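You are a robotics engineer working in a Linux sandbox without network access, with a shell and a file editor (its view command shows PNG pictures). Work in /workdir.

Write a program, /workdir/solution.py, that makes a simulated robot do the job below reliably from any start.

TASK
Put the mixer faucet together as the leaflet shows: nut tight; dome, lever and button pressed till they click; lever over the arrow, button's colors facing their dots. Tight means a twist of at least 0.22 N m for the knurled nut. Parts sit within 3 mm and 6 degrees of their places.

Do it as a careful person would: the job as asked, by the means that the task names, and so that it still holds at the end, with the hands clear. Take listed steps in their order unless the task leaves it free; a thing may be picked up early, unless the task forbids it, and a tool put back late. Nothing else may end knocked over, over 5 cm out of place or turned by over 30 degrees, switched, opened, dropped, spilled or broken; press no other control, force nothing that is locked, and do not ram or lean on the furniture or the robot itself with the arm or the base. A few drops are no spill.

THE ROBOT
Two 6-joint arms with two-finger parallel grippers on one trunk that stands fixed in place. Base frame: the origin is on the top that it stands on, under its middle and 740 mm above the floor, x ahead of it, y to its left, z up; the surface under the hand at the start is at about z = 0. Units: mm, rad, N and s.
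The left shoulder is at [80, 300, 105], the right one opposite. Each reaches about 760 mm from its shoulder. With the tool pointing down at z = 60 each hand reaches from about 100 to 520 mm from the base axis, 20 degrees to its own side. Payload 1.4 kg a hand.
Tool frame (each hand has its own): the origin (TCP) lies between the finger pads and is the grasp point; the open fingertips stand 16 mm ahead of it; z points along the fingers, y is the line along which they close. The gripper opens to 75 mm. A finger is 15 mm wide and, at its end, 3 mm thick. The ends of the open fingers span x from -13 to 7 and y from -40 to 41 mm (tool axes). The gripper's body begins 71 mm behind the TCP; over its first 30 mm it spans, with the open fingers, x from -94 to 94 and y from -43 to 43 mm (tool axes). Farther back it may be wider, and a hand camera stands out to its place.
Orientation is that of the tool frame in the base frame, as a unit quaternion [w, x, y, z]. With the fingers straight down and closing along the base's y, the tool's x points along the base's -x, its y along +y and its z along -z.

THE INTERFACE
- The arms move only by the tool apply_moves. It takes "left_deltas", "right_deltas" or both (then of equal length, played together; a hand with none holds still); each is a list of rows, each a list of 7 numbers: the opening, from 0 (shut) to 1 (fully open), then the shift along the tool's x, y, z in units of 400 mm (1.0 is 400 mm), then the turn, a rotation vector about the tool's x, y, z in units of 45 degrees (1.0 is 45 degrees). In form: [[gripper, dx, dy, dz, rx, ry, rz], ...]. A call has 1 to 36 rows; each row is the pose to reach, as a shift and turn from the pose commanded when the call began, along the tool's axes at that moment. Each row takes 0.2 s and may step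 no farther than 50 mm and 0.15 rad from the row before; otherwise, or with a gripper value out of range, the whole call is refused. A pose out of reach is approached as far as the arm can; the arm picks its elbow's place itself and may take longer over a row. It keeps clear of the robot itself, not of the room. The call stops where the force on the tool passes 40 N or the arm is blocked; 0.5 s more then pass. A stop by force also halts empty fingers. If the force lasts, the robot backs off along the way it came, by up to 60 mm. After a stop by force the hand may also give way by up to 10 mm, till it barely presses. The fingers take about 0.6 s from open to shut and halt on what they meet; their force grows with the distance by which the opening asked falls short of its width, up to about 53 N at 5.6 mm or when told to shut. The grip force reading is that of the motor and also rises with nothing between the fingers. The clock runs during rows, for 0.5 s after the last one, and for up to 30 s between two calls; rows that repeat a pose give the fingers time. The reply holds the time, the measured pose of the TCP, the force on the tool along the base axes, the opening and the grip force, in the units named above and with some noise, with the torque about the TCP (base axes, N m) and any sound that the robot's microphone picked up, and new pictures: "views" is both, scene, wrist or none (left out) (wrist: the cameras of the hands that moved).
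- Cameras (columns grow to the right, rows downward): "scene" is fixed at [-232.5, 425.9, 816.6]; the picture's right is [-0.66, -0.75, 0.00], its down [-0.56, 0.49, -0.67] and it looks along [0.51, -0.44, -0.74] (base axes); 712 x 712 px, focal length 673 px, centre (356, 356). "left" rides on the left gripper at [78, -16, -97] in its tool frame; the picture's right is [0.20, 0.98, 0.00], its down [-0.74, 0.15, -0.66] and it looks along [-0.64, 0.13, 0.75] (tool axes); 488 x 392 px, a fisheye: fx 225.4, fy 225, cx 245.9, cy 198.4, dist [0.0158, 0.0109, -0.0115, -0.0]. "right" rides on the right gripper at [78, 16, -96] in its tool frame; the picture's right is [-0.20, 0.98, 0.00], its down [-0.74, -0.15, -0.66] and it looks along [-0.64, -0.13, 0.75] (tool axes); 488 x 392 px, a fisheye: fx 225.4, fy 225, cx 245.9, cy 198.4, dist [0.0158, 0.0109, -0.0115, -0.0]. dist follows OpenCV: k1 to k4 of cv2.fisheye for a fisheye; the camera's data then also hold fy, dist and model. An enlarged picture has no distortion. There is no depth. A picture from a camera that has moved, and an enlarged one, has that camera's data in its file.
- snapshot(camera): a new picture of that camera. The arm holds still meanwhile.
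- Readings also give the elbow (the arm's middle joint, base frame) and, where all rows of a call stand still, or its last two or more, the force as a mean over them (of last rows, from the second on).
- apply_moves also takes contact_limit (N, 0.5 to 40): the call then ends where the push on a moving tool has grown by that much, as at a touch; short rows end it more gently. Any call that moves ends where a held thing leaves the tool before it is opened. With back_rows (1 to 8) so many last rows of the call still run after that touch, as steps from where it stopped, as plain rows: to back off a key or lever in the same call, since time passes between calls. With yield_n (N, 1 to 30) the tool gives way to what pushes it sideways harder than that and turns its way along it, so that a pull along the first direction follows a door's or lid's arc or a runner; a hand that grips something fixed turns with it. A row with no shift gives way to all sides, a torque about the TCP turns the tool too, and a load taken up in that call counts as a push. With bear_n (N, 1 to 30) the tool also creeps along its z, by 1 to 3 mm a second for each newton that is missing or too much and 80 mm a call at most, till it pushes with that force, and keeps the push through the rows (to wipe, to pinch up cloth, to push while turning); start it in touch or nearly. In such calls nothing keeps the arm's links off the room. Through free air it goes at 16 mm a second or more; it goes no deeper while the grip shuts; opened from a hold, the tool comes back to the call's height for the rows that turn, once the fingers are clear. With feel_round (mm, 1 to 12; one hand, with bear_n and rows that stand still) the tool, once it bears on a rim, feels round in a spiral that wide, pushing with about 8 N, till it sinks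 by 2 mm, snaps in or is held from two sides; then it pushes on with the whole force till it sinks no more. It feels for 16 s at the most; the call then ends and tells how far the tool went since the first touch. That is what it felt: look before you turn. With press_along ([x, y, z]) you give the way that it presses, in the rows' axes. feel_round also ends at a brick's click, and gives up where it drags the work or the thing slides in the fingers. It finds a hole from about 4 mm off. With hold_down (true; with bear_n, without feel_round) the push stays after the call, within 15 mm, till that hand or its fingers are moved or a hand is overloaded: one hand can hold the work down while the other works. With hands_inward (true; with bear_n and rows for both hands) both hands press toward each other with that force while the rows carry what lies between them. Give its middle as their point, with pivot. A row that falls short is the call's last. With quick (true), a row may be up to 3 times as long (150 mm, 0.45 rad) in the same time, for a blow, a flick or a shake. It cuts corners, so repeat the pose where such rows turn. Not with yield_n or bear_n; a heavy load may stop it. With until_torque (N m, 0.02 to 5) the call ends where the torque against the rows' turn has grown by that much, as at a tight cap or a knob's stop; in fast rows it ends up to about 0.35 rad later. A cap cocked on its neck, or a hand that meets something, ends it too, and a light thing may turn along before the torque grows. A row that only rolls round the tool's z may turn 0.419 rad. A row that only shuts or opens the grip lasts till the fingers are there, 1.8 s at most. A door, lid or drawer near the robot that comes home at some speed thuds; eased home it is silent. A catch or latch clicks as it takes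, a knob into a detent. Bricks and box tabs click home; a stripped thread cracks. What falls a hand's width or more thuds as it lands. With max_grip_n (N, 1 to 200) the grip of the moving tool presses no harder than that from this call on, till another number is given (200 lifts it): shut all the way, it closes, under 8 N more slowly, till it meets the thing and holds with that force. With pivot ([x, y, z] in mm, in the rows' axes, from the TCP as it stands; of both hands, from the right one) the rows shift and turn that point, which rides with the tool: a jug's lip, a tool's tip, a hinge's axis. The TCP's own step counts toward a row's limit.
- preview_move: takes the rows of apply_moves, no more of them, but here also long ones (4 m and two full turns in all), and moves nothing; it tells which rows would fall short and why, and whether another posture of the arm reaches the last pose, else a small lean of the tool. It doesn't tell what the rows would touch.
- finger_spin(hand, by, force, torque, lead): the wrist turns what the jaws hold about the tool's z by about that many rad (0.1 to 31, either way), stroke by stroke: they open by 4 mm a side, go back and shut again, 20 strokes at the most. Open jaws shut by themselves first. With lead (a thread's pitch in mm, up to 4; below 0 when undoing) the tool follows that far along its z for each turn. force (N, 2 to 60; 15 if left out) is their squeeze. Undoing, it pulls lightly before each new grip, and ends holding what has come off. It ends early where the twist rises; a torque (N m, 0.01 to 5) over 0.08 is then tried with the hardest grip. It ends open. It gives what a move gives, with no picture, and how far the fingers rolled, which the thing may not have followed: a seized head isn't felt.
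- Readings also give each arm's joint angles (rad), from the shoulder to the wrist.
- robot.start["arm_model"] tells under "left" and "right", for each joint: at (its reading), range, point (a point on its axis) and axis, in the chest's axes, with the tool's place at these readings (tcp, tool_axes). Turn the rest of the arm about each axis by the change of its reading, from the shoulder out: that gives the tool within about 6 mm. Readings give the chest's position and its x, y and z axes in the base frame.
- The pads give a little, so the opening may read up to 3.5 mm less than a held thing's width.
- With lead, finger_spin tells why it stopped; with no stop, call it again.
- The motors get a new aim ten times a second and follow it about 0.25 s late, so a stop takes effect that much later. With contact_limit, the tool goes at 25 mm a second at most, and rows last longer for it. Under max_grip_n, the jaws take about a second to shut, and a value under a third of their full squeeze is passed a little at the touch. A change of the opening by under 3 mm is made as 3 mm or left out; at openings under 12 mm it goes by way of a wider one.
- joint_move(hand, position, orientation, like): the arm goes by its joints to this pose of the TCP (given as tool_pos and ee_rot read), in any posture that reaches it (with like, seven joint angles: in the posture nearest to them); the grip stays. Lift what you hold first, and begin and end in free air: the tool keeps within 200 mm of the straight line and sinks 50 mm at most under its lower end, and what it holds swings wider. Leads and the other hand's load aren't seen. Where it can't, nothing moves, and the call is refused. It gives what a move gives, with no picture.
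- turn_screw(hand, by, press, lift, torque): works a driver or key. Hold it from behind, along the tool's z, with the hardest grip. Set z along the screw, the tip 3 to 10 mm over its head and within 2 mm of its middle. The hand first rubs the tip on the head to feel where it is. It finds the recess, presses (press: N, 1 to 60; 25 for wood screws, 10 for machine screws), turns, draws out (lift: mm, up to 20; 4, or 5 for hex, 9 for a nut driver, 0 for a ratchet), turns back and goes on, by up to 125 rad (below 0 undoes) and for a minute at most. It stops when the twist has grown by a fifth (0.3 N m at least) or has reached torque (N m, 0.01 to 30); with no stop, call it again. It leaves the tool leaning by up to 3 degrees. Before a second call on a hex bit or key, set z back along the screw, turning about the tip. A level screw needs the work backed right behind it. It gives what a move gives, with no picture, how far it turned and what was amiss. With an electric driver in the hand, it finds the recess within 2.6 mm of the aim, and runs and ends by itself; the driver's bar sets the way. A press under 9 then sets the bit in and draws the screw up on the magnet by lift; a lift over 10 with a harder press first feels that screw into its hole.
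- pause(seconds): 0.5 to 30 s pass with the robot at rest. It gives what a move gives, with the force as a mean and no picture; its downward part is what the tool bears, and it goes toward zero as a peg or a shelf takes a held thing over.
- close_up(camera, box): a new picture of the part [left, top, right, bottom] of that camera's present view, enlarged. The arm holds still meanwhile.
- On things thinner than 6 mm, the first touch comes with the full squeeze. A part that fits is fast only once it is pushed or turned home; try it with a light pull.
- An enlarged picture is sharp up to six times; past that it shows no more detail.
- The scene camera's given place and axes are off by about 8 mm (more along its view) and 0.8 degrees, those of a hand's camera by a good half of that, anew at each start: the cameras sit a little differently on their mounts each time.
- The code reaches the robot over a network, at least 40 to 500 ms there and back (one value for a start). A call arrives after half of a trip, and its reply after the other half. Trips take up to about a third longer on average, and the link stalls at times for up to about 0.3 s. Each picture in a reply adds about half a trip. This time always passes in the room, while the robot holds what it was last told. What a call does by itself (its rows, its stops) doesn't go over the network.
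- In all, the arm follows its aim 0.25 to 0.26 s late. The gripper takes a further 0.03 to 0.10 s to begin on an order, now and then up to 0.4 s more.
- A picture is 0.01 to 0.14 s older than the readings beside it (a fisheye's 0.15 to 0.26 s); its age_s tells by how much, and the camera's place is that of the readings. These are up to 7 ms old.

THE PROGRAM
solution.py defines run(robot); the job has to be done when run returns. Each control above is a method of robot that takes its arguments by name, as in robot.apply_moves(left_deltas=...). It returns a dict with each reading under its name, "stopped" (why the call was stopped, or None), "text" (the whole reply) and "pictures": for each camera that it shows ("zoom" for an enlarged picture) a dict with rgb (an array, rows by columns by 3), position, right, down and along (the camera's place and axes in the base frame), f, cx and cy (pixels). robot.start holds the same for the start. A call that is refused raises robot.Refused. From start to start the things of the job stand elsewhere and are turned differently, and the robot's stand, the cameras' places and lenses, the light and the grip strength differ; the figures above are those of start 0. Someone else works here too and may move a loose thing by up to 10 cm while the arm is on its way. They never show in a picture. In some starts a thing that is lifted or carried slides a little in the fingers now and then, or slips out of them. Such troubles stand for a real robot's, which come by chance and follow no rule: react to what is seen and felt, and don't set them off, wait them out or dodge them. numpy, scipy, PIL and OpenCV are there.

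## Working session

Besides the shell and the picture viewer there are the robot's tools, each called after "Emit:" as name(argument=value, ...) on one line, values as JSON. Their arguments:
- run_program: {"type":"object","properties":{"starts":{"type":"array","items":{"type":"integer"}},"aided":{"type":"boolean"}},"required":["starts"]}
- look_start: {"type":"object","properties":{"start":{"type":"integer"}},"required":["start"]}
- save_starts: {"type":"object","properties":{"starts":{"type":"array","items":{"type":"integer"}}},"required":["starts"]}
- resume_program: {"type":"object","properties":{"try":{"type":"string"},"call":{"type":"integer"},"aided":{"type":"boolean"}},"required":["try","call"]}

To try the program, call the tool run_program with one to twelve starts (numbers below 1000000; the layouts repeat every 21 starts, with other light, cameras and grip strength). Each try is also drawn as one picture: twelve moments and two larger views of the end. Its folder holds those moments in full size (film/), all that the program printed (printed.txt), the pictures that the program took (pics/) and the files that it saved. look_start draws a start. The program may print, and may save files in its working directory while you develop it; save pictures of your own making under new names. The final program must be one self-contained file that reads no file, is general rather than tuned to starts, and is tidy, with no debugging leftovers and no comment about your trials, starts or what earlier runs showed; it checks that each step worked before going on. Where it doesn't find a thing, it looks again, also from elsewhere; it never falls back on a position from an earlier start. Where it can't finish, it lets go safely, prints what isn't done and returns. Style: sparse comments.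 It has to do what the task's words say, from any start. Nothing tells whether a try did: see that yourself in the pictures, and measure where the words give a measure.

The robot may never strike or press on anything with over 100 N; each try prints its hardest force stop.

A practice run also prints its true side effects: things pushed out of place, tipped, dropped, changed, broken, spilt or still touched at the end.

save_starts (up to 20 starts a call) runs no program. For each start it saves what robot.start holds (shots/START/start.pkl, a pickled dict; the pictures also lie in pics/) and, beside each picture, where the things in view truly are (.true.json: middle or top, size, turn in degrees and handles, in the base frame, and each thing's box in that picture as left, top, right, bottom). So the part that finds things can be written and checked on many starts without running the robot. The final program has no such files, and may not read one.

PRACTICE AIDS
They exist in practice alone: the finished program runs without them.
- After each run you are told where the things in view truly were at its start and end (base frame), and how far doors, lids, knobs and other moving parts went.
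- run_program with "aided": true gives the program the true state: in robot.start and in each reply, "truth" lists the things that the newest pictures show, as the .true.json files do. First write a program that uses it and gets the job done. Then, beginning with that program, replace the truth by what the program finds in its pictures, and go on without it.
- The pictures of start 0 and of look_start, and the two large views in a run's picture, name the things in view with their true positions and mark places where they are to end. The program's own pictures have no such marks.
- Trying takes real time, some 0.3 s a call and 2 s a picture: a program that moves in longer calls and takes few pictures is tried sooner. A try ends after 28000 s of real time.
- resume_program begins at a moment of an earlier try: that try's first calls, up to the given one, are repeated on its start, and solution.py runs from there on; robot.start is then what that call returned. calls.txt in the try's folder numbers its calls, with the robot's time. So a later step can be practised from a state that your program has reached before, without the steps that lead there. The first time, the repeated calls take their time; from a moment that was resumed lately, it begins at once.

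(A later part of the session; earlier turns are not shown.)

```bash
cd /workdir; cat src/d_arm.py src/e_cell.py
```

```text
# ---------------------------------------------------------------- the arms

DEBUG = False
LOW = np.array([-2.583, -1.536, 0.035, -1.536, 0.035, -2.059])
HIGH = np.array([3.019, 2.059, 3.054, 1.536, 3.107, 2.059])
WRIST_TO_TCP = np.array([44, 0, 166.3])
SAG = rad([0, 0.06, 0.14, 0.2, 0.75, 0.5])
STIFFNESS = np.array([85, 85, 85, 10, 10, 10])


def links(side, q):
    """The frames of the six joints and of the tool; side is 1 for the left arm, -1 for the right."""
    q = np.moveaxis(q, -1, 0)
    steps = (shift(60, 300 * side, 105) @ turn(0, 0, -side * q[0]),
             shift(20, 0, 0) @ turn(0, q[1], 0),
             shift(0, 0, 264) @ turn(0, q[2] - np.pi / 2, 0),
             shift(245, 0, 60) @ turn(0, q[3] - np.pi / 2, 0),
             shift(0, 0, -74) @ turn(side * (q[4] - np.pi / 2), 0, 0),
             turn(0, 0, side * q[5]),
             np.diag([-1, 1, -1, 1]) @ shift(*WRIST_TO_TCP))
    return np.array(list(itertools.accumulate(steps, np.matmul)))


def joints(side, T):
    """Joint angles for tool poses; nan where the arm is too short."""
    x, y, z = np.moveaxis(at(T, -WRIST_TO_TCP) - [60, 300 * side, 105], -1, 0)
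    azimuth = np.arctan2(y, x)
    R = turn(0, 0, -azimuth) @ T
    pitch = np.arctan2(R[..., 0, 2], -R[..., 2, 2])
    yaw = np.arcsin(np.clip(R[..., 1, 2], -1, 1))
    r, z = np.hypot(x, y) - 20 - 74 * np.sin(pitch), z + 74 * np.cos(pitch)
    c = (264 ** 2 + r * r + z * z - 245 ** 2 - 60 ** 2) / (2 * 264 * np.hypot(r, z))
    upper = np.pi / 2 - np.arctan2(z, r) - np.arccos(np.where(abs(c) < 0.995, c, np.nan))
    fore = np.pi / 2 - np.arctan2(z - 264 * np.cos(upper), r - 264 * np.sin(upper)) + np.arctan2(60, 245)
    back = turn(0, -pitch, 0).swapaxes(-1, -2) @ R
    roll = np.arctan2(back[..., 0, 1], -back[..., 0, 0])
    return vector(-azimuth * side, upper, fore - upper, np.pi - pitch - fore, np.pi / 2 + side * yaw, -side * roll)


def levers(side, frames, point, force):
    """The torque (N m) that a force at a point puts on each joint."""
    axes = np.array([s * F[..., :3, i] for F, i, s in zip(frames, (2, 1, 1, 1, 0, 2), (-side, 1, 1, 1, side, side))])
    return np.moveaxis((np.cross(point - frames[:6, ..., :3, 3], force) * axes).sum(-1), 0, -1) / 1000


def weight(side, q):
    frames = links(side, np.nan_to_num(q))
    masses = ((1, [0, 0, 132], 12), (2, [122, 0, 30], 9), (3, [0, 0, -37], 4), (5, [-5, 0, -60], 10))
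    return sum(levers(side, frames, at(frames[i], p), -m * UP) * (np.arange(6) <= i) for i, p, m in masses)


def room(q):
    """How far the joints are from their stops."""
    return np.nan_to_num(np.minimum(q - LOW, HIGH - q).min(-1), nan=-1.0)


def finger(width, side):
    """Points on both faces of a finger, in the tool's frame."""
    points = []
    for z in (16, 11, 5, -3, -12, -22, -33, -45, -56):
        back, thickness = np.interp(z, [-58, -52, -39, 16], [-96, -80, -58, -6]), np.interp(z, [-55, -10, 16], [24, 7, 3])
        for x in np.linspace(back, 6.5, int((6.5 - back) / (4 + (16 - z) / 7)) + 1):
            points += [(x, side * (width / 2 + y), z) for y in (0, thickness)]
    return np.array(points)


def hand(width, side):
    """Balls (x, y, z, radius) that make up a hand."""
    fingers = np.r_[finger(width, 1), finger(width, -1)]
    palm = [(x, y, -73, 15) for x in np.linspace(-81, -7, 5) for y in np.linspace(-1, 1, 5) * max(28, width / 2 + 9)]
    motor = [(-44, 0, z, 33) for z in (-110, -140, -170, -200)]
    camera = [(x, -16 * side * x / 84, -108, 12) for x in (10, 32, 54)] + [(84, -16 * side, -104, 22)]
    return np.r_[np.c_[fingers, np.zeros(len(fingers))], palm, motor, camera]


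class Arm:
    """One arm. Its poses are true ones in the block's frame: the readings, put right by calibration."""

    def __init__(self, robot, name, sounds):
        self.robot, self.name, self.sounds, self.side = robot, name, sounds, 1 if name == "left" else -1
        self.lens = {k: v for k, v in robot.start["pictures"][name].items() if k != "rgb"}
        self.offsets, self.sag, self.stand = np.zeros(6), SAG, np.eye(4)
        self.read(robot.start)
        self.aim = self.motors.copy()
        self.given_mount = inv(links(self.side, self.motors)[-1]) @ camera_pose(self.lens)
        self.mount = self.given_mount
        self.opening, self.lead, self.load, self.hold = self.width, np.zeros(6), None, None

    def read(self, reply):
        self.reply = reply
        angles = np.delete(reply[self.name + "_joint angles"], 2)
        q = joints(self.side, pose(links(self.side, angles)[-1, :3, :3], reply[self.name + "_tool_pos"]))
        self.motors = q if abs(q - angles).max() < 0.02 else angles
        self.width = reply[self.name + "_grip_width"]
        self.force = np.array(reply[self.name + "_ft_force"])

    def listen(self, reply):
        for line in reply["text"].splitlines():
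            if line.startswith("heard"):
                self.sounds += re.findall("snap|click|pop", line)

    def frames(self, motors):
        return self.stand @ links(self.side, motors + self.offsets + self.sag * weight(self.side, motors))

    def tool_at(self, motors):
        return self.frames(motors)[-1]

    @property
    def tool(self):
        return self.tool_at(self.motors)

    @property
    def carried(self):
        return self.tool @ self.hold

    @property
    def base(self):
        return at(self.stand, [60, 300 * self.side, 0])

    def motors_for(self, T):
        q = joints(self.side, inv(self.stand) @ T) - self.offsets
        return q - self.sag * weight(self.side, q)

    def azimuth(self, point):
        return np.arctan2(point[1] - self.base[1], point[0] - self.base[0])

    def parking(self):
        azimuth = max(0.6 * self.side, np.arcsin(np.clip((WALL + 135 - self.base[1]) / 230, -1, 0.3)))
        return self.motors_for(shift(*self.base) @ turn(0, 0, azimuth) @ shift(230, 0, 240) @ leaning(0, rad(25)))

    def rows(self, aims):
        steps = inv(links(self.side, self.aim)[-1]) @ links(self.side, aims)[-1]
        rows = np.c_[np.full(len(steps), min(self.opening / 75, 1.0)), steps[:, :3, 3] / 400, rotvec(steps) / (np.pi / 4)]
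        return {self.name + "_deltas": rows.tolist()}

    def allows(self, T):
        """Whether the robot, which keeps its hands off its body, lets the tool come down to this pose with a little to spare."""
        nearer = shift(*6 * unit((self.base - T[:3, 3]) * [1, 1, 0])) @ T
        aims = self.motors_for(np.array([raised(T, 35), T, nearer]))
        way = np.linspace(self.aim, aims[0], 7)[1:-1]
        way[:, 2] = np.minimum(way[:, 2], 1.7)
        try:
            text = self.robot.preview_move(**self.rows(np.r_[way, aims[room(aims) > 0]]))["text"]
        except self.robot.Refused:
            return True
        return not re.search("row [678]: [^;]*body", text)

    def play(self, aims, **options):
        """Runs through joint aims. Gives why the robot stopped, or None."""
        aims = np.array(aims)
        for i in range(0, len(aims), 36):
            try:
                self.read(self.robot.apply_moves(**self.rows(aims[i:i + 36]), **options))
            except self.robot.Refused as refusal:
                raise Trouble(f"the {self.name} arm refused a move: {refusal}") from refusal
            self.aim = aims[i:i + 36][-1]
            self.listen(self.reply)
            if self.load and self.width < self.load.width - 7:
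                part = self.unload()
                part.lose()
                self.slacken()
                raise Trouble(f"the {part.name} slipped out")
            if self.reply["stopped"]:
                self.slacken()
                break
        return self.reply["stopped"]

    def slacken(self):
        self.aim, self.lead = self.motors.copy(), np.zeros(6)

    def unload(self):
        part, self.load.pose, self.load = self.load, self.carried, None
        return part

    def go(self, aims):
        """A move through free air."""
        stop = self.play(aims)
        if stop:
            raise Trouble(f"the {self.name} arm stopped: {stop}")
        self.aim = np.clip(self.aim, self.motors - 0.03, self.motors + 0.03)
        self.lead = self.aim - self.motors

    def grip(self, opening, **options):
        self.opening = opening
        return self.play([self.aim] * 2, **options)

    def trace(self, poses, push=0.0, **options):
        """Runs through tool poses, allowing for the joints' friction and bearing down with this force."""
        poses = np.reshape(poses, (-1, 4, 4))
        q = self.motors_for(poses)
        if room(q).min() < 0:
            raise Trouble(f"out of the {self.name} arm's reach")
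        path = [self.aim]
        for aim in q + self.lead + levers(self.side, self.frames(q), poses[:, :3, 3], -push * UP) / STIFFNESS:
            path += self.swing(path[-1], aim)
        return self.play(path[1:] + path[-1:], **options)

    def creep(self, T):
        """A step that also makes up for what the last one fell short."""
        if self.trace(T):
            raise Trouble(f"the {self.name} hand met something")
        self.lead = np.clip(self.aim - self.motors, -0.04, 0.04)

    def descend(self, T, point, tolerance):
        """Brings a point of the tool down to its place in ever shorter steps, so that the joints do not reverse."""
        tries = 4
        for _ in range(24):
            miss = at(self.tool, point) - at(T, point)
            centred = norm(miss[:2]) < tolerance
            if DEBUG: print("     ", miss, self.force)
            if miss[2] < tolerance:
                tries -= 1
                if centred or not tries:
                    return miss
            self.creep(raised(T, max(0.55 * miss[2] - (tolerance if centred else 0.2), min(miss[2] - 0.2, 0))))
        raise Trouble(f"the {self.name} hand does not get down")

    def rise(self, height):
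        """Straight up, as far as the arm reaches."""
        aims = self.motors_for(between(self.tool, raised(self.tool, height), 10))
        path = [self.aim]
        for aim in itertools.takewhile(lambda q: room(q) > 0, aims):
            path += self.swing(path[-1], aim)
        self.go(path)

    def swing(self, a, b):
        """Joint aims from a to b, in steps that a row may take."""
        for n in itertools.count(int(abs(b - a).max() / 0.1) + 1):
            aims = a + np.outer(0.5 - 0.5 * np.cos(np.linspace(0, np.pi, n + 1)), b - a)
            tools = links(self.side, aims)[-1]
            steps = inv(tools[:-1]) @ tools[1:]
            if norm(steps[:, :3, 3], axis=1).max() < 40 and norm(rotvec(steps), axis=1).max() < 0.13:
                return list(aims[1:])

    def fisheye(self, C):
        r = np.maximum(np.hypot(C[..., 0], C[..., 1]), 1e-9)
        a = np.arctan2(r, C[..., 2])
        a = a * np.polyval([*self.lens["dist"][::-1], 1], np.minimum(a * a, 2))
        return C[..., :2] * (a / r)[..., None] * [self.lens["f"], self.lens["fy"]] + [self.lens["cx"], self.lens["cy"]]

    def look(self, points, margin=6):
        """An enlarged picture that holds these points."""
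        uv = self.fisheye(at(inv(self.tool @ self.mount), points))
        low = np.clip(uv.min(0) - margin, [30, 0], [420, 300])
        high = np.clip(uv.max(0) + margin, low + 30, [458, 340])
        reply = self.robot.close_up(camera=self.name, box=[int(v) for v in (*low, *high)])
        self.listen(reply)
        picture = reply["pictures"]["zoom"]
        motors = joints(self.side, camera_pose(picture) @ inv(self.given_mount))
        self.motors = motors if np.isfinite(motors).all() else self.motors
        view = View(picture, self.tool @ self.mount)
        view.motors = self.motors
        for side in (1, -1):
            view.blank(at(self.tool, finger(self.width - 2, side) * [1.05, 1.03, 1.05]))
        return view

    def calibrate(self, views, blocks):
        """Fits joint offsets, sag, camera mount and stand to the block's poses in these views."""
        motors, cameras = np.array([v.motors for v in views]), inv(blocks) @ np.array([v.camera for v in views])
        spread = np.r_[[0.015] * 3, [0.04] * 3, [0.007] * 3, [4] * 3, [0.03] * 3, [20] * 3, SAG * 0.4 + 1e-5]
        stand, base = self.stand, self.base

        def misses(x):
            self.offsets, self.mount = x[:6], self.given_mount @ twist(x[6:12])
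            self.stand, self.sag = about(base, twist(x[12:18])) @ stand, SAG + x[18:]
            D = inv(cameras) @ self.tool_at(motors) @ self.mount
            return np.r_[D[:, :3, 3].ravel(), 250 * rotvec(D).ravel(), 0.5 * x / spread]

        x = least_squares(misses, np.zeros(len(spread)), x_scale=spread, loss="soft_l1").x
        return np.sqrt(np.mean(misses(x)[:3 * len(motors)] ** 2))


# ---------------------------------------------------------------- planning

LIFT, MARGIN = 70.0, 22.0
RISES = np.array([0, 12, 35, LIFT])
UNSEEN = 130.0  # how high a thing that is not yet found may stand


def grasps(part):
    """Tool poses in the part's frame, and what speaks against each. A round part gets those of one azimuth only."""
    height, dislike, lean = np.array([(*grip, lean) for grip in part.grips.items() for lean in rad(range(-34, 80, 7))]).T
    poses = fingertips(0, lean, 8 * lean - 6.5 * np.sign(lean), height)
    dislike += ((lean - rad(20)) / rad(25)) ** 2
    if part.fallen and part.waists:
        waist, lean = np.reshape(np.meshgrid(part.waists, rad(range(-180, 180, 8))), (2, -1))
        poses, dislike = shift(0, 0, waist) @ leaning(0, lean) @ shift(0, 0, min(part.width / 4, 6) - 16), 0 * lean
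    azimuths = rad(range(0, 360, 10) if part.keyed else [0])
    poses = (shift(part.grip_x, 0, 0) @ turn(0, 0, azimuths)[:, None] @ poses).reshape(-1, 4, 4)
    balls = hand(part.width + 4, 0)
    free = (part.shape.distance(at(poses, balls[:, :3]), balls[:, 3] + 5) - balls[:, 3]).min(1) > 0.5
    return poses[free], np.tile(dislike, len(azimuths))[free]


def spread(edges, places):
    """Least costs of getting to each place and each hold, from given costs at places. Edges: by arm, place and grasp."""
    for _ in range(4):
        holds = (places[:, None] + edges).min(1, keepdims=True)
        places = np.minimum(places, (holds + edges).min((0, 2)))
    return places[:, None], holds


class Cell:
    """What stands where, and how the arms get round it."""

    def __init__(self, arms):
        self.arms, self.parts, self.trays = arms, kit(), []
        self.block = Thing("block", BLOCK, np.eye(4))
        self.dice = np.random.default_rng(0)

    def other(self, arm):
        return self.arms[arm is self.arms[0]]

    def things(self, skip=None):
        held = [arm.load for arm in self.arms]
        return [self.block] + self.trays + [p for p in self.parts if p.pose is not None and p not in held and p is not skip]

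    def floor(self, points):
        inside = [(abs(at(inv(tray.pose), points) - tray.shape.middle) < tray.shape.half)[..., :2].all(-1) for tray in self.trays]
        return FLOOR * np.any(inside + [np.zeros(points.shape[:-1], bool)], axis=0)

    def distances(self, arm, points, radii, skip=None, parked=True):
        """Least distances of sets of balls to the leaflet's zone, the robot, each thing and the wall."""
        other = self.other(arm)
        frames = other.frames(other.parking() if parked and not other.load else other.motors)
        solids = [(LEAFLET_ZONE, np.eye(4)), (MAST, arm.stand), (PLINTH, shift(*arm.base)), (PLINTH, shift(*other.base)),
                  (UPPER_ARM, frames[1]), (FOREARM, frames[2]), (HAND, frames[-1])]
        solids += [(thing.shape, thing.pose) for thing in self.things(skip)]
        return np.stack([shape.gap(T, points, radii) for shape, T in solids] + [(points[..., 1] - radii - WALL).min(-1)], -1)

    def gaps(self, arm, motors, opening, skip=None, parked=True):
        """As distances, for the arm and its load; then to its own upper arm and to the table. The fingers close on skip."""
        frames, balls = arm.frames(motors), hand(opening, arm.side)
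        if skip:
            closed = hand(skip.width, arm.side)
            balls = np.r_[balls, closed[closed[:, 2] > -40]]
        if arm.load and arm.load is not skip:
            balls = np.r_[balls, np.pad(at(arm.hold, arm.load.shape.skin), ((0, 0), (0, 1)))]
        points, radii = at(frames[-1], balls[:, :3]), balls[:, 3]
        links_ = np.concatenate([at(frames[2], np.linspace([0, 0, 30], [245, 0, 60], 5)), frames[4][..., None, :3, 3]], -2)
        rest = self.distances(arm, np.concatenate([points, links_], -2), np.r_[radii, [42] * 6], skip, parked)
        ground = FLOOR if all(part.pose is not None for part in self.parts) else UNSEEN
        height = points[..., 2] - radii - ground + np.interp(balls[:, 2], [-30, 16], [0, 12])
        return np.concatenate([rest, vector(UPPER_ARM.gap(frames[1], points, radii), height.min(-1))], -1)

    def strain(self, arm, part, poses, grips, rises):
        """What the floor and the arm's reach have against grasps on the part in these poses; inf if they rule one out."""
        tools = poses @ grips
        floor = np.minimum(at(poses, part.shape.skin)[..., 2].min(-1), FLOOR + 1)
        corners = [(x, side * part.width / 2, z) for x, z in ((-6, 16), (6, 16), (-96, -58), (100, -88)) for side in (1, -1)]
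        ok = at(tools, corners)[..., 2].min(-1) > floor - 1
        slack = np.zeros(ok.shape)
        if ok.any():
            slack[ok] = room(arm.motors_for(raised(tools[ok][:, None], rises[[0, -1]]))).min(-1)
        return np.where(slack > 0.06, 1.5 * np.exp((0.06 - slack) / 0.1) + 4 * tools[..., 2, 1] ** 2, np.inf)

    def risk(self, arm, part, poses, grips, rises):
        """What the things around have against each pair of a pose and a grasp, with the hand coming from above."""
        motors = np.nan_to_num(arm.motors_for(raised((poses @ grips)[:, None], rises)))
        balls = hand(part.opening, arm.side)
        own = part.shape.gap(poses[:, None], at(arm.tool_at(motors), balls[:, :3]), balls[:, 3])
        gaps = np.c_[self.gaps(arm, motors, part.opening, part).min(1), own.min(1)]
        risk = 6 * np.exp(-np.maximum(gaps[:, 1:], 0) / 2.2).sum(1) + np.maximum(10 - gaps[:, 0], 0) / 12
        return np.where(gaps[:, 1:].min(1) > 0.5, risk, np.inf)

    def effort(self, arm, part, poses, grips):
        """Strain and risk together, by pose and grasp."""
        cost = self.strain(arm, part, poses[:, None], grips, RISES)
        pairs = np.argwhere(np.isfinite(cost))
        for first in range(0, len(pairs), 400):
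            p, g = pairs[first:first + 400].T
            cost[p, g] += self.risk(arm, part, poses[p], grips[g], RISES)
        return cost

    def choose(self, part, poses, grips, dislike):
        """The arm and grasp that suit the part in all these poses, or None."""
        costs = [self.effort(arm, part, poses, grips).max(0) + dislike + norm(arm.base - part.pose[:3, 3]) / 200
                 + self.dice.uniform(0, 0.2, len(grips)) for arm in self.arms]
        index, grip = np.unravel_index(np.argmin(costs), np.shape(costs))
        return (self.arms[index], grips[grip]) if np.isfinite(costs).any() else None

    def free_spots(self, part, attitude):
        """Poses in which the part could be set down."""
        grid = np.stack(np.meshgrid(np.arange(-170, 70, 15), np.arange(-420, 421, 15), [0]), -1).reshape(-1, 3)
        grid = grid[self.distances(self.arms[0], grid[:, None] + 9 * UP, np.array([40]), part).min(-1) > 5]
        wishes = np.array([part.pose[:3, 3], [-125, 0, 0], [-40, 140, 0], [-40, -140, 0]])
        spots = grid[np.unique(norm(grid[:, None] - wishes, axis=-1).argmin(0))]
        yaws = rad(range(0, 360, 20) if part.keyed or tilt(attitude) > 0.1 else [0])
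        poses = part.resting(*spots.T[:2, :, None], yaws, self.floor(spots)[:, None], attitude).reshape(-1, 4, 4)
        poses = poses[self.distances(self.arms[0], at(poses, part.shape.skin), np.zeros(1), part).min(-1) > 12]
        return poses[np.ptp(self.floor(at(poses, part.shape.skin)), axis=1) == 0]

    def way_out(self, ring):
        """For a ring that is hemmed in so that fingers fit on no two sides: its poses on a way into the open. Else None."""
        angles = rad(np.arange(0, 360, 10))
        ways, skin = vector(np.cos(angles), np.sin(angles), 0), ring.points()
        sides = ring.middle() * [1, 1, 0] + (ring.width / 2 + 8) * ways + (skin[:, 2].min() + 6) * UP
        gaps = self.distances(self.arms[0], sides[:, None], np.zeros(1), ring)[:, 1:].min(1)
        if gaps.reshape(2, -1).min(0).max() > 7:
            return None
        paths = shift(*(ways[:, None] * np.linspace(0, 40, 6)[:, None]).T).swapaxes(0, 1) @ ring.pose
        gaps = self.distances(self.arms[0], at(paths, ring.shape.skin), np.zeros(1), ring)[..., 1:].min(-1)
        gains = gaps[:, 1:].min(1) + gaps[:, -1] - 2 * gaps[:, 0]
        return paths[gains.argmax()] if gains.max() > 5 else None

    def ways_up(self, part):
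        """Poses that take a fallen part toward standing, and what speaks against each. It tips the rest of the way when let go."""
        rests, options = part.rests[:1], [(0, 0), (12, 0), (24, 0)]
        if tilt(part.pose) > rad(125):
            sides = [rest for rest in part.rests if abs(rest[2, 2]) < 0.3]
            rests, options = (sides, options) if sides else (rests, [(62, 25), (62, 45), (70, 12), (70, 30)])
        poses, penalties = [], []
        for rest, (tip, fall) in itertools.product(rests, options):
            axis = unit(np.cross(part.pose[2, :3], rest[2, :3]) + [1e-6, 0, 0])
            poses.append(raised(self.free_spots(part, rest @ turn(*rad(tip) * axis)), fall))
            penalties += [tip / 8 + fall / 20] * len(poses[-1])
        return np.concatenate(poses), np.array(penalties)

    def plan(self, part, targets, penalties, above):
        """Gives the arm and grasp that move the part, and its next pose: one of the targets, or a stop on the way."""
        plans = []
        for roundabout, (rank, spare) in itertools.product((False, True), enumerate(SPARES)):
            part.opening = part.width + spare
            stops = self.free_spots(part, pose(part.pose[:3, :3], 0) if part.fallen else part.rests[0]) if roundabout else targets[:0]
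            cost, *plan = self.cheapest(part, targets, penalties, above, stops)
            plans.append((cost + 2.5 * rank, part.opening, plan))
            self.cost, part.opening, plan = min(plans, key=lambda p: p[0])
            if self.cost < 8:
                break
        if not np.isfinite(self.cost):
            raise Trouble(f"no hand can move the {part.name}")
        return plan

    def cheapest(self, part, targets, penalties, above, stops):
        """Searches the graph of places and holds. The risk of a link is worked out only once it lies on a promising way."""
        grips, dislike = grasps(part)
        holders = [arm for arm in self.arms if arm.load]
        if holders:
            grips, dislike = np.r_[[inv(holders[0].hold)], grips], np.r_[0, dislike]
        places = np.r_[[part.pose], targets, stops][:, None] @ turn(0, 0, rad([0] if part.keyed else range(0, 360, 10)))
        rises = np.array([RISES] + [[0, 15, above / 2, above]] * len(targets) + [RISES] * len(stops))
        start, end = np.full((2, len(places)), np.inf)
        start[0], end[1:len(targets) + 1] = 0, penalties
        # Links are indexed by arm, place, the round part's turn about its axis, and grasp.
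        cost = np.array([[self.strain(arm, part, poses[:, None], grips, heights) for poses, heights in zip(places, rises)] for arm in self.arms])
        cost += (dislike + 1) / 2 + self.dice.uniform(0, 0.02, cost.shape)
        for T in part.failed_grasps:
            cost[:, 0] += 5 * np.exp(-(norm(rotvec(inv(T) @ places[0][:, None] @ grips), axis=-1) / 0.3) ** 2)
        known, refusals = np.isinf(cost), 0
        if holders:
            cost[:, 0], known[:, 0] = np.inf, True
            cost[self.arms.index(holders[0]), 0, 0, 0] = 0
        while True:
            (to_place, to_hold), (from_place, from_hold) = (spread(cost.min(2), ends) for ends in (start, end))
            if np.isinf(from_place[0, 0]):
                return (np.inf,)
            through = cost + np.minimum(to_place + from_hold, to_hold + from_place)[:, :, None]
            through[:, 0] -= 2
            links_ = np.argwhere(~known & (through < from_place[0, 0] + 1))
            links_ = links_[np.argsort(through[tuple(links_.T)])[:400]]
            if len(links_) and through[tuple(links_[0])] < from_place[0, 0] + 1e-6:
                for a, arm in enumerate(self.arms):
                    _, p, t, g = links_[links_[:, 0] == a].T
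                    if len(p):
                        cost[a, p, t, g] += self.risk(arm, part, places[p, t], grips[g], rises[p])
                known[tuple(links_.T)] = True
                continue
            way, p = [], 0
            while from_place[p, 0] < end[p] and len(way) < 8:
                a, t, g = np.unravel_index((cost[:, p] + from_hold).argmin(), cost[:, p].shape)
                way.append((a, p, t, g))
                p, t = np.unravel_index((cost[a, :, :, g] + from_place).argmin(), cost[a, :, :, g].shape)
                way.append((a, p, t, g))
            refused = [(a, p, t, g) for a, p, t, g in way[len(holders):]
                       if refusals < 60 and not self.arms[a].allows(places[p, t] @ grips[g])]
            if not refused:
                (a, _, spin, g), (_, p, t, _) = way[:2]
                relabel = inv(part.pose) @ places[0, spin]
                return from_place[0, 0], self.arms[a], relabel @ grips[g], places[p, t] @ inv(relabel)
            cost[refused[0]], refusals = np.inf, refusals + 1

    def viewpoint(self, arm, point, distance, elevation, radius, skip=None):
        """What speaks against the best place for looking at a point, and its joint angles."""
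        azimuth, lean, roll, up, across, far = self.dice.uniform([-2.6, -0.6, -0.5, 0.42, -0.3, 0.95], [2.6, 1.2, 0.5, 0.62, 0.3, 1.4], (2500, 6)).T
        cameras = leaning(arm.azimuth(point) + azimuth, lean) @ turn(roll, 0, 0) @ arm.mount
        ways = (cameras[:, :3, :3] @ unit(vector(across, -up, 1))[..., None])[..., 0]
        cameras[:, :3, 3] = point - ways * (distance * far)[:, None]
        motors = arm.motors_for(cameras @ inv(arm.mount))
        cost = 4 * abs(np.arcsin(-ways[:, 2]) - elevation) + 4 * (far - 1) + 0.25 * norm(motors - arm.motors, axis=1) + abs(across)
        best = np.argsort(np.where(room(motors) > 0.1, cost, np.inf))[:250]
        best = best[room(motors[best]) > 0.1]
        if not len(best):
            return np.inf, None
        along = np.linspace(0.1, 0.8, 15)
        rays = cameras[best, None, :3, 3] + ways[best, None] * (distance * far[best, None] * along)[..., None]
        sight = np.minimum(self.distances(arm, rays, radius * along, skip)[:, 1:].min(1),
                           UPPER_ARM.gap(arm.frames(motors[best])[1], rays, radius * along))
        cost = cost[best] + np.maximum(-sight, 0) / radius * 4 + np.where(self.gaps(arm, motors[best], arm.opening).min(1) > MARGIN, 0, np.inf)
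        return cost.min(), motors[best[cost.argmin()]]

    def route(self, arm, goal):
        """Joint angles to pass on the way to the goal."""
        if room(goal) < 0:
            raise Trouble(f"out of the {arm.name} arm's reach")
        opening = max(arm.opening, arm.width)
        ends = np.array([arm.motors, goal])
        end_gaps, end_tools = self.gaps(arm, ends, opening, parked=False), arm.tool_at(ends)
        lifts = np.clip(arm.motors_for(raised(end_tools[:, None], np.array([30, 75]))), LOW + 0.05, HIGH - 0.05)

        def clear(a, b):
            motors = np.linspace(a, b, int(norm((b - a) * [40, 40, 30, 20, 20, 10])) + 3)
            away = norm(arm.tool_at(motors)[:, None, :3, 3] - end_tools[:, :3, 3], axis=-1)
            need = np.minimum((end_gaps - 3 + 0.1 * away[..., None]).min(1), margin)
            return (self.gaps(arm, motors, opening, parked=False) >= need).all()

        for margin in (MARGIN, MARGIN / 2, 4):
            starts, goals = ([end] + [q for q in high if room(q) > 0 and clear(end, q)] for end, high in zip(ends, lifts))
            for a, b in itertools.product(starts, goals):
                if clear(a, b):
                    return [a, b, goal]
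            share, spread = self.dice.uniform(-0.15, 1.15, (2, 600, 1)).clip(0, 1)
            vias = a + share * (b - a) + spread * (self.dice.normal(size=(600, 6)) * 0.4 + [0, -0.4, -0.1, 0, 0, 0])
            vias = vias[room(vias) > 0.1]
            vias = vias[self.gaps(arm, vias, opening, parked=False).min(1) > margin + 5]
            early, late = [], []
            for via in vias[np.argsort(norm((vias[:, None] - ends) * [2, 2, 2, 1, 1, 0.5], axis=-1).sum(1))][:80]:
                leaves, arrives = clear(a, via), clear(via, b)
                if leaves and arrives:
                    return [a, via, b, goal]
                early += [via] * int(leaves)
                late += [via] * int(arrives)
            for first, second in itertools.product(early[:8], late[:8]):
                if clear(first, second):
                    return [a, first, second, b, goal]
        raise Trouble(f"the {arm.name} arm finds no way")
```

```bash
cd /workdir; sed -n 1,280p src/f_job.py
```

```text
# ---------------------------------------------------------------- the job

TILES = [(30, -400), (-140, -400), (-140, -210), (30, -210), (-140, 0), (30, 210), (-140, 210), (-140, 400), (30, 400)]
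TWIST, PITCH = 0.35, 2.0


class Job:
    def __init__(self, robot):
        self.robot, self.sounds = robot, []
        self.arms = [Arm(robot, name, self.sounds) for name in ("left", "right")]
        self.cell = Cell(self.arms)
        self.parts, self.block = self.cell.parts, self.cell.block
        self.granite, self.views, self.done = None, [], []

    # ---- getting about

    def travel(self, arm, goal):
        """Moves an arm to joint angles, with the other one out of the way."""
        other = self.cell.other(arm)
        if not other.load and abs(other.motors - other.parking()).max() > 0.1:
            self.move(other, other.parking())
        self.move(arm, goal)

    def move(self, arm, goal):
        aims, last = [arm.aim], arm.motors
        for stop in self.cell.route(arm, goal):
            if abs(stop - last).max() > 1e-6:
                aims, last = aims + arm.swing(aims[-1], stop) + [stop], stop
        arm.go(aims[1:] + [goal])

    def turn_to(self, point, radius, distance, elevation, arms=None, skip=None):
        """Brings the camera that is best placed to bear on a point, and gives its arm."""
        options = [(*self.cell.viewpoint(arm, point, distance, elevation, radius, skip), arm) for arm in arms or self.arms]
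        cost, motors, arm = min(options, key=lambda option: option[0])
        if not np.isfinite(cost):
            raise NoView("no camera gets a view")
        self.travel(arm, motors)
        return arm

    def look_at(self, point, radius, *where):
        return self.turn_to(point, radius, *where).look(point + radius * np.r_[np.eye(3), -np.eye(3)])

    # ---- finding things

    def find_block(self):
        """Lays the world frame on the block. Till it is found, the arms keep well away from the table's far sides."""
        stand = shift(-260, -90, 0)
        for arm in self.arms:
            arm.stand = stand
        picture = self.robot.start["pictures"]["scene"]
        views = itertools.chain([View(picture, stand @ camera_pose(picture))],
                                (self.look_at(vector(20, y, 0), 160, 360, rad(60), self.arms[:1]) for y in (-120, 0, -240, -60, -180)))
        for view in views:
            T = spot_block(view)
            if T is not None:
                for arm in self.arms:
                    arm.stand = inv(level(T)) @ stand
                return
        raise Trouble("the faucet block is not found")

    def calibrate(self):
        shots = []
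        for arm in self.arms:
            for motors in self.postures(arm):
                self.travel(arm, motors)
                view = arm.look(SLAB_CORNERS, 20)
                T = spot_block(view)
                if T is not None:
                    shots.append((arm, view, fit([view], BLOCK, T, [0.3] * 3 + [40] * 3, (6, 4, 3, 2, 1.5, 1, 1))[0]))
        self.granite = Granite([view for _, view, _ in shots], [T for *_, T in shots])
        shots = [(arm, view, self.granite.track(view, T)) for arm, view, T in shots]
        for arm in self.arms:
            own = [(view, T) for owner, view, T in shots if owner is arm and T is not None]
            if len(own) < 6:
                raise Trouble(f"the {arm.name} camera does not see the block well enough")
            print(f"{arm.name} arm calibrated to {arm.calibrate(*zip(*own)):.1f} mm")

    def postures(self, arm):
        """Unlike postures in which the camera sees the block."""
        x, y, z, azimuth, lean, roll = self.cell.dice.uniform([-170, -80, 170, -1.9, -0.6, -0.5], [30, 240, 280, 1.9, 0.8, 0.5], (8000, 6)).T
        tools = shift(x, arm.side * y, z) @ leaning(arm.azimuth([0, 0]) + azimuth, lean) @ turn(roll, 0, 0)
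        motors, eyes = arm.motors_for(tools), at(tools, arm.mount[:3, 3])
        uv = arm.fisheye(at(inv(tools @ arm.mount), MARKS))
        motors = motors[(room(motors) > 0.08) & ((uv > [90, 35]) & (uv < [400, 150])).all((1, 2))
                        & (eyes[:, 2] > 0.6 * norm(eyes, axis=1)) & (eyes[:, 0] < -20)]
        gaps = self.cell.gaps(arm, motors, arm.opening)
        motors = motors[np.delete(gaps, [4, 5, 6], 1).min(1) > MARGIN]
        chosen = [motors[norm(motors - motors.mean(0), axis=1).argmin()]]
        while len(chosen) < 11:
            chosen.append(motors[norm((motors[:, None] - chosen) * [2, 2, 2, 2, 1.5, 1], axis=-1).min(1).argmax()])
        return chosen[:1] + sorted(chosen[1:], key=lambda q: q[5])

    def overview(self, x, y):
        view = self.look_at(vector(x, y, 10), 160, 330, rad(62))
        view.blank(at(self.block.pose, BLOCK.skin[BLOCK.skin[:, 2] < SLAB + 1]))
        return view

    def survey(self):
        self.views = []
        for x, y in TILES:
            with contextlib.suppress(NoView):
                self.views.append(self.overview(x, y))
        self.cell.trays = spot_trays(self.views)
        note_trays(self)

    def sightings(self, part, views):
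        known = [thing for thing in self.cell.things() if thing not in self.cell.trays]
        found = [sighting for view in views for sighting in sightings(view, part, known, self.cell.dice)]
        return [poses for _, poses in sorted(found, key=lambda sighting: -sighting[0])]

    def find(self, part):
        """Looks closely wherever the wide views hint at the part; takes new ones if that fails."""
        part.lose()
        for attempt in range(4):
            if attempt or not self.views:
                self.survey()
            elif part.last_seen is not None:
                self.views = [self.overview(*at(part.last_seen, part.shape.middle)[:2])]
            tried = []
            for poses in self.sightings(part, self.views):
                point = at(poses[0], part.shape.middle)
                if len(tried) < 4 and all(norm(point - other) > 30 for other in tried):
                    tried.append(point)
                    with contextlib.suppress(NoView):
                        if self.identify(part, point):
                            return
            if part.last_seen is not None and self.inspect(part):
                return
        raise Missing(f"the {part.name} is not found")

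    def identify(self, part, point):
        view = self.look_at(point, norm(part.shape.half) + 25, 260, rad(65 if part.shape is CARTRIDGE else 50))
        for poses in self.sightings(part, [view])[:2]:
            poses = self.cell.dice.choice(poses, 3000)
            propped = poses @ about(part.shape.middle, twist((self.cell.dice.normal(size=(3000, 6)) * [0.25, 0.25, 0.25, 3, 3, 3]).T))
            T, score = self.weigh(part, [view], poses, [0.08, 0.08, 0.1, 2.5, 2.5, 4], propped)
            score = (score + view.rate(part.shape, T[None], 1.2)[0]) / 2
            note("find", part, view, T, score)
            if score > part.clear:
                part.pose = lug_turn(view, T) if part.shape is CARTRIDGE else T
                return True
        return False

    def sharpen(self, part, views, guesses, doubt):
        """The part's pose near the guesses, and how well the views bear it out."""
        first = np.reshape(guesses, (-1, 4, 4))[0]
        screens = [thing for thing in self.cell.things(part) if norm(thing.middle() - first[:3, 3]) < 200]
        T, score = refine(views, part.shape, guesses, doubt, screens=screens)
        if part.shape is BUTTON and not part.fallen:
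            return button_turn(views, T), score
        return T if part.keyed and part.shape is not BUTTON else T @ turn(0, 0, -heading(inv(first) @ T)), score

    def weigh(self, part, views, expected, doubt, unexpected):
        """As sharpen; one of the unexpected poses is taken only if it fits clearly better."""
        T, score = self.sharpen(part, views, expected, doubt)
        other, better = self.sharpen(part, views, unexpected, [0.06, 0.06, 0.09, 1.5, 1.5, 1.5])
        print("   weigh", round(score, 2), round(better, 2), (inv(T) @ other)[:3, 3], np.degrees(rotvec(inv(T) @ other)))
        return (other, better) if better > score + 0.06 else (T, score)

    def sight_block(self, arm):
        """The block's pose as the arm now sees it. Follows the block if it has been moved."""
        view = arm.look(at(self.block.pose, SLAB_CORNERS), 10)
        T = self.granite.track(view, self.block.pose)
        if T is None:
            T = spot_block(view)
            T = None if T is None else self.granite.track(view, T)
        if T is None:
            return self.block.pose
        change = level(T) @ inv(self.block.pose)
        if norm(at(change, at(self.block.pose, SLAB_CORNERS)) - at(self.block.pose, SLAB_CORNERS), axis=1).max() > 6:
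            for thing in [self.block] + self.done:
                thing.pose = change @ thing.pose
            raise Trouble("the block has moved")
        return T

    def inspect(self, part):
        """Measures where a part sits on the faucet, from more sides if it is not plainly in its seat; False if it is not there."""
        dice, views, results = self.cell.dice, [], []
        last = part.last_seen if part.pose is None else part.pose
        seat = at_height(self.block.pose, part.seat) @ turn(0, 0, heading(inv(self.block.pose) @ last))
        highest = np.clip(last[2, 3], part.seat + 6, part.entry) + 6 - part.seat
        lift = dice.uniform(0, highest, 3000) * (np.arange(3000) % 3 > 0)
        x, y, roll, pitch, yaw = dice.normal(size=(5, 3000))
        upright = raised(seat, lift) @ turn(*[roll, pitch] * (0.015 + lift / 150), 0.1 * yaw)
        cocked = shift(2 * x, 2 * y, lift) @ seat @ about(part.shape.middle * UP, turn(0.35 * roll, 0.35 * pitch, 0.3 * yaw))
        size = norm(part.shape.half)
        for elevation in rad([50, 60, 40] if part.shape is BUTTON else [32, 42, 25]):
            arm = self.turn_to(at(seat, part.shape.middle), size, 170 + size, elevation, skip=part)
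            T = self.sight_block(arm)
            views.append(arm.look(np.r_[at(seat, part.shape.skin), at(raised(seat, highest), part.shape.skin)], 12))
            views[-1].camera = self.block.pose @ inv(T) @ views[-1].camera
            T, score = self.weigh(part, views, upright, [0.025, 0.025, 0.05, 0.6, 0.6, 1.5], cocked)
            note("seat", part, views[-1], T, score)
            if score > 0.47 and T[2, 3] > part.seat - 2:
                results.append(T)
                if score > 0.57 and self.seated(part, T):
                    break
        if results:
            part.pose = results[-1]
        return bool(results)

    def on_faucet(self, T):
        return norm((T - self.block.pose)[:2, 3]) < 12 and T[2, 3] > SLAB - 5

    def seated(self, part, T):
        return self.on_faucet(T) and T[2, 3] < part.seat + 2 + (part.drop + 2) * part.loose and tilt(T) < rad(5 + 3 * part.loose)

    def askew(self, part):
        return heading(inv(self.block.pose) @ part.pose)

    # ---- handling

    def targets(self, part):
        """The poses that a part should get to next, what speaks against each, and the height from which it comes."""
        if part.fallen:
            return *self.cell.ways_up(part), LIFT
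        yaws = rad(range(-90, 91, 15) if part.shape is SPOUT else [0])
        lowest = part.seat + part.drop
        return at_height(self.block.pose, lowest) @ turn(0, 0, yaws), (yaws != 0) + abs(yaws) / 2, self.top() + 20 - lowest

    def top(self):
        return max(thing.points()[:, 2].max() for thing in [self.block] + self.done if thing.shape is not SPOUT)

    def take(self, arm, part, grasp):
        """Closes the fingers on a part, looking at it again and again on the way down."""
        arm.opening = part.opening
        self.travel(arm, arm.motors_for(raised(part.pose @ grasp, LIFT)))
        for heights in ((35,), (20, 12), ()):
            view = arm.look(part.core(part.pose), 12)
            T, score = self.sharpen(part, [view], part.pose, [0.03, 0.03, 0.1, 4, 4, 2])
            note("pre", part, view, T, score)
            if score < 0.5:
                part.lose()
                raise Trouble(f"the {part.name} is no longer there")
            part.pose = T
            for height in heights:
                arm.creep(raised(T @ grasp, height))
        part.failed_grasps.append(T @ grasp)
        miss = arm.descend(T @ grasp, [0, 0, 12], 1.0)
        arm.grip(0, max_grip_n=200)
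        print("  grasp miss", miss, "width", arm.width, arm.force)
        if not -4 < arm.width - part.width < 1.8:
            part.lose()
            raise Trouble(f"the fingers missed the {part.name}")
        part.failed_grasps.pop()
        arm.load, arm.hold = part, inv(arm.tool) @ T

    def release(self, arm):
        part = arm.unload()
        arm.grip(part.opening - 2)
        self.withdraw(arm)

    def withdraw(self, arm):
        """Lifts a hand, with its load or with open fingers, clear of what lies under it."""
        if not arm.load and arm.opening == 0:
            arm.grip(arm.width + 8)
        low = (arm.carried if arm.load else arm.tool @ shift(0, 0, 16))[:3, 3]
        near = norm((low - self.block.pose[:3, 3])[:2]) < 60
        height = (self.top() + 25 if near else LIFT + 15) - low[2]
        if height > 5:
            arm.rise(height)

    def check_hold(self, arm):
        """Measures how the part lies in the fingers, and gives how far it has moved there."""
        part, guess = arm.load, arm.carried
        view = arm.look(part.core(guess), 16)
        x, z, pitch, yaw = (self.cell.dice.normal(size=(2500, 4)) * [6, 6, 0.15, 0.25 * part.keyed]).T
        slips = arm.tool @ shift(x, 0, z) @ about([0, 0, 10], turn(0, pitch, 0)) @ arm.hold @ turn(0, 0, yaw)
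        T, score = self.weigh(part, [view], guess, [0.04] * 3 + [1.2] * 3, slips)
        note("hand", part, view, T, score)
        print("   moved in hand", (inv(guess) @ T)[:3, 3], np.degrees(rotvec(inv(guess) @ T)))
        arm.hold = inv(arm.tool) @ T
        return norm(at(T, part.shape.skin) - at(guess, part.shape.skin), axis=1).max()

    def move_part(self, part):
        """Takes a part to the faucet, or to a stop on the way."""
        targets, penalties, above = self.targets(part)
        arm, grasp, goal = self.cell.plan(part, targets, penalties, above)
        print(part.name, arm.name, round(self.cell.cost, 1), "spare", part.opening - part.width, "h", at(grasp, [0, 0, 16])[2].round(), pp(goal), "lean", np.degrees(np.arcsin(-grasp[2, 0])).round())
        if not arm.load:
```

```bash
cd /workdir; sed -n 281,540p src/f_job.py
```

```text
            self.take(arm, part, grasp)
            self.withdraw(arm)
        self.travel(arm, arm.motors_for(raised(goal, above if self.on_faucet(goal) else LIFT) @ inv(arm.hold)))
        if self.check_hold(arm) > 8:
            return
        if self.on_faucet(goal):
            checkpoint(self, "hover " + part.name)
            self.insert(arm, goal)
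        else:
            fallen = part.fallen
            self.set_down(arm, goal)
            if fallen:
                part.lose()

    def drag(self, ring):
        """Slides a ring out of a tight place with the shut fingers in its hole, and gives whether it did."""
        path = self.cell.way_out(ring)
        if path is None:
            return False
        low, high = np.percentile(ring.points()[:, 2], [0, 100])
        azimuth, lean = np.reshape(np.meshgrid(rad(range(0, 360, 15)), rad([8, 15, 22, 29])), (2, -1))
        tips = inv(ring.pose) @ shift(*ring.middle()[:2], 0) @ fingertips(azimuth, lean, -5, max(high - 7, low + 0.3))
        width, ring.width, ring.opening = ring.width, 0, 0
        try:
            choice = self.cell.choose(ring, path[[0, -1]], tips, abs(lean - rad(20)))
            if choice:
                arm, grasp = choice
                self.take(arm, ring, grasp)
                arm.creep(path @ grasp)
                arm.unload().lose()
        finally:
            ring.width = width
        return bool(choice)

    def set_down(self, arm, goal):
        arm.descend(goal @ inv(arm.hold), arm.hold[:3, 3], 1.5)
        self.release(arm)

    def insert(self, arm, goal):
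        part = arm.load
        mouth, above = vector(0, 0, part.entry), part.entry - goal[2, 3]
        arm.descend(raised(goal, above + 12) @ inv(arm.hold), arm.hold[:3, 3], 1.5)
        off = at(self.sight_block(arm), mouth) - at(self.block.pose, mouth)
        print("  trim", off)
        goal = shift(*off) @ goal
        self.check_hold(arm)
        miss = arm.descend(raised(goal, above + 3) @ inv(arm.hold), arm.hold[:3, 3], 0.5)
        print("  settle", miss, pp(arm.carried))
        self.sounds.clear()
        self.slide(arm, goal, 2.5 if part.shape is BUTTON else 4)
        self.release(arm)

    def slide(self, arm, goal, slack):
        """Lowers the held part to the goal, wiggling it where it catches farther above than slack."""
        step, depth = 6.0, goal[2, 3]
        while arm.carried[2, 3] > depth + 2:
            before, lead = arm.carried[2, 3], arm.lead
            aim = max(before - step, depth - 1)
            arm.creep(at_height(goal, np.linspace(before, aim, 4)[1:]) @ inv(arm.hold))
            print("    slide", round(aim, 1), pp(arm.carried), arm.force)
            if arm.carried[2, 3] < before - 0.4 * (before - aim):
                step = min(step + 3, 15)
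            elif arm.carried[2, 3] < depth + slack:
                break
            else:
                arm.lead, step = lead, 6.0
                self.wiggle(arm, goal)

    def wiggle(self, arm, goal):
        """Rubs the held part to and fro in a star under a light push, till it sinks."""
        top, lag, bias = arm.carried[2, 3], 5.0, np.zeros(2)
        for k in range(32):
            here = (arm.carried - goal)[:2, 3]
            spot = min(2 + 0.15 * k, 5) * np.array([np.cos(2.7 * k), np.sin(2.7 * k)])
            way = unit(spot - here)
            aims = np.linspace(here + 0.7 * lag * way, spot + lag * way, 4) + bias
            rocking = np.linspace(0, (-1) ** k * min(0.03 + 0.008 * k, 0.2), 4) * (arm.load.shape in (CARTRIDGE, LEVER))
            arm.trace(shift(*aims.T, 0) @ at_height(goal, top) @ turn(0, 0, rocking) @ inv(arm.hold), 2 + k / 16)
            print("    wiggle", k, spot, round(lag, 1), bias, pp(arm.carried), arm.force)
            if arm.carried[2, 3] < max(top - 2.5, goal[2, 3] + 2):
                return
            short = spot - (arm.carried - goal)[:2, 3]
            lag, bias = np.clip(lag + 0.6 * short @ way, 1, 14), np.clip(bias + 0.3 * short, -6, 6)
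        raise Trouble(f"the {arm.load.name} does not go on")

    def press(self, part):
        """Pushes on the part's top with the fingertips, ever harder, and gives whether it has clicked."""
        azimuth, lean = np.reshape(np.meshgrid(rad(range(0, 360, 10)), rad(range(6, 42, 7))), (2, -1))
        tips = fingertips(azimuth, lean, 0, part.shape.middle[2] + part.shape.half[2])
        choice = self.cell.choose(part, part.pose[None], raised(tips, 3), ((lean - rad(13)) / rad(15)) ** 2)
        if not choice:
            raise Trouble(f"no hand can press the {part.name}")
        arm, T = choice[0], part.pose @ raised(choice[1], -3)
        arm.opening, heard = part.span, len(self.sounds)
        self.travel(arm, arm.motors_for(raised(T, 35)))
        T = shift(*(at(self.sight_block(arm), T[:3, 3]) - at(self.block.pose, T[:3, 3]))[:2], 0) @ T
        arm.descend(raised(T, 2.5), [6, 0, 16], 0.6)
        for force in range(3, 28 if self.clicked() else 52, 4):
            stop = arm.trace(T, force)
            print("  push", force, at(arm.tool, [6, 0, 16]), np.degrees(rotvec(arm.tool @ inv(T))), arm.force, arm.width)
            if stop or len(self.sounds) > heard or arm.force[2] > 32:
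                break
        arm.trace(T)
        arm.rise(35)
        part.loose = not self.clicked()
        return not part.loose

    def clicked(self):
        return self.sounds[-1:] not in ([], ["pop"])

    def swivel(self, part):
        """Turns a part on the faucet toward the arrow."""
        for angle in -self.askew(part) * np.array([1, 0.5, 0.25]):
            choice = self.cell.choose(part, part.pose @ turn(0, 0, np.linspace(0, angle, 7)), *grasps(part))
            if choice:
                break
        else:
            raise Trouble(f"no hand can turn the {part.name}")
        arm, grasp = choice
        self.take(arm, part, raised(grasp, -1.5 * (part.shape is BUTTON)))
        arc = about(self.block.pose[:3, 3], turn(0, 0, np.linspace(0, angle, 12))) @ arm.tool
        arm.creep(arc)
        arm.creep(arc[-1])
        self.release(arm)
        part.leeway = min(part.leeway + rad(0.4), rad(4.5))

    def strokes(self, nut):
        """The arm and the longest clockwise sweep of its tool round the nut."""
        sweeps = []
        for arm, lean in itertools.product(self.arms, rad([15, 22, 29])):
            azimuths = arm.azimuth(nut.pose[:3, 3]) + rad(np.arange(80, -81, -8))
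            tools = shift(*self.block.pose[:2, 3], 0) @ fingertips(azimuths, lean, 8 * lean - 6.5, nut.pose[2, 3] + 5)
            motors = arm.motors_for(raised(tools[:, None], np.array([-6, 10, 50])))
            free = room(motors).min(1) > 0.08
            free[free] = self.cell.gaps(arm, motors[free, 1:], 75, nut).min((1, 2)) > 3
            sweeps += [(arm, tools[list(run)]) for ok, run in itertools.groupby(range(len(free)), lambda i: free[i]) if ok]
        arm, sweep = max(sweeps + [(None, [])], key=lambda option: len(option[1]))
        if len(sweep) < 6:
            raise Trouble("no hand can turn the nut")
        return arm, sweep

    def tighten(self, nut):
        """Screws the nut down, stroke by stroke, till a fresh grip turns it no farther."""
        arm, sweep = self.strokes(nut)
        arm.opening, tight = 75, False
        self.travel(arm, arm.motors_for(raised(sweep[0], 50)))
        for _ in range(4 + 200 // (len(sweep) - 1)):
            arm.descend(sweep[0], [0, 0, 12], 1.5)
            arm.grip(0, max_grip_n=19)
            if abs(arm.width - nut.width) > 4:
                raise Trouble("the fingers missed the nut")
            start = heading(arm.tool)
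            stop = arm.trace(between(sweep[0], sweep[5], angle=0.025) if tight else sweep[1:], 3, until_torque=TWIST)
            turned = (start - heading(arm.tool) + 0.3) % (2 * np.pi) - 0.3
            print("  stroke", np.degrees(turned).round(1), stop, arm.reply[arm.name + "_wrist_torque"], arm.width)
            arm.grip(75)
            if stop and "torque" not in stop:
                raise Trouble(f"the {arm.name} hand stopped: {stop}")
            if stop and tight:
                nut.loose = False
                return self.withdraw(arm)
            tight = bool(stop)
            sweep = raised(sweep, -PITCH * turned / (2 * np.pi))
            arm.trace(sweep[int(max(turned, 0) / rad(8))::-1])
        raise Trouble("the nut does not get tight")

    # ---- the whole

    def advance(self, part):
        """Takes the next step toward a part's being mounted, and gives whether it is."""
        for arm in self.arms:
            self.withdraw(arm)
        part.loose |= part.snaps and self.sounds[-1:] == ["pop"]
        if part.pose is None:
            self.find(part)
        held = any(arm.load for arm in self.arms)
        if held or not self.on_faucet(part.pose):
            if held or part.keyed or not self.drag(part):
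                self.move_part(part)
            return False
        if not self.inspect(part):
            if part not in self.done:
                part.lose()
            raise Trouble(f"the {part.name} is not seen on the faucet")
        seated = part in self.done or self.seated(part, part.pose)
        if part.shape is NUT and part.pose[2, 3] < part.seat + part.drop + 4 and (part.loose or not seated):
            self.tighten(part)
        elif not seated:
            self.move_part(part)
        elif part.keyed and part.shape is not CARTRIDGE and abs(self.askew(part)) > part.leeway + rad(5) * part.loose:
            self.swivel(part)
        elif not part.loose:
            return True
        elif not self.press(part):
            print(f"The {part.name} does not click.")
            self.move_part(part)
        return False

    def mount(self, part):
        self.sounds.clear()
        for _ in range(14):
            try:
                if self.advance(part):
                    return
            except Trouble as trouble:
                print(f"{part.name}: {trouble}")
        raise Trouble(f"the {part.name} is not in its place")

    def assemble(self):
        self.find_block()
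        self.calibrate()
        checkpoint(self, "calibrated")
        for part in self.parts:
            self.find(part)
        checkpoint(self, "found")
        for part in self.parts:
            self.mount(part)
            self.done.append(part)
            if part.shape is SPOUT:  # from now on, fingers on its collar would also grip the nut
                part.grip_x, part.width, part.opening, part.grips = OUTLET, 25, 40, {88: 0, 94: 0.6}
            checkpoint(self, "done " + part.name)
        for part in self.parts:
            if part.shape in (SPOUT, LEVER):
                self.mount(part)

    def retire(self):
        """Sets down whatever a hand still holds and parks both arms."""
        for arm in self.arms:
            with contextlib.suppress(Trouble):
                self.withdraw(arm)
                if arm.load:
                    self.put_aside(arm)
        for arm in self.arms:
            with contextlib.suppress(Trouble):
                self.move(arm, arm.parking())

    def put_aside(self, arm):
        spots = np.concatenate([self.cell.free_spots(arm.load, attitude) for attitude in (arm.load.rests[0], pose(arm.load.pose[:3, :3], 0))])
        spins = turn(0, 0, rad([0] if arm.load.keyed else range(0, 360, 20)))
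        spots = raised((spots[:, None] @ spins)[:, :, None], np.array([0, 4, 8])).reshape(-1, 4, 4)
        cost = self.cell.effort(arm, arm.load, spots, inv(arm.hold)[None])[:, 0] + spots[:, 2, 3]
        if np.isfinite(cost).any():
            self.travel(arm, arm.motors_for(raised(spots[cost.argmin()], LIFT) @ inv(arm.hold)))
            self.set_down(arm, spots[cost.argmin()])


def run(robot):
    job = Job(robot)
    try:
        job.assemble()
        print("The faucet is assembled.")
    except (Trouble, Missing) as trouble:
        print(f"Stopped: {trouble}. Not mounted:", ", ".join(p.name for p in job.parts if p not in job.done) or "none")
    job.retire()
```

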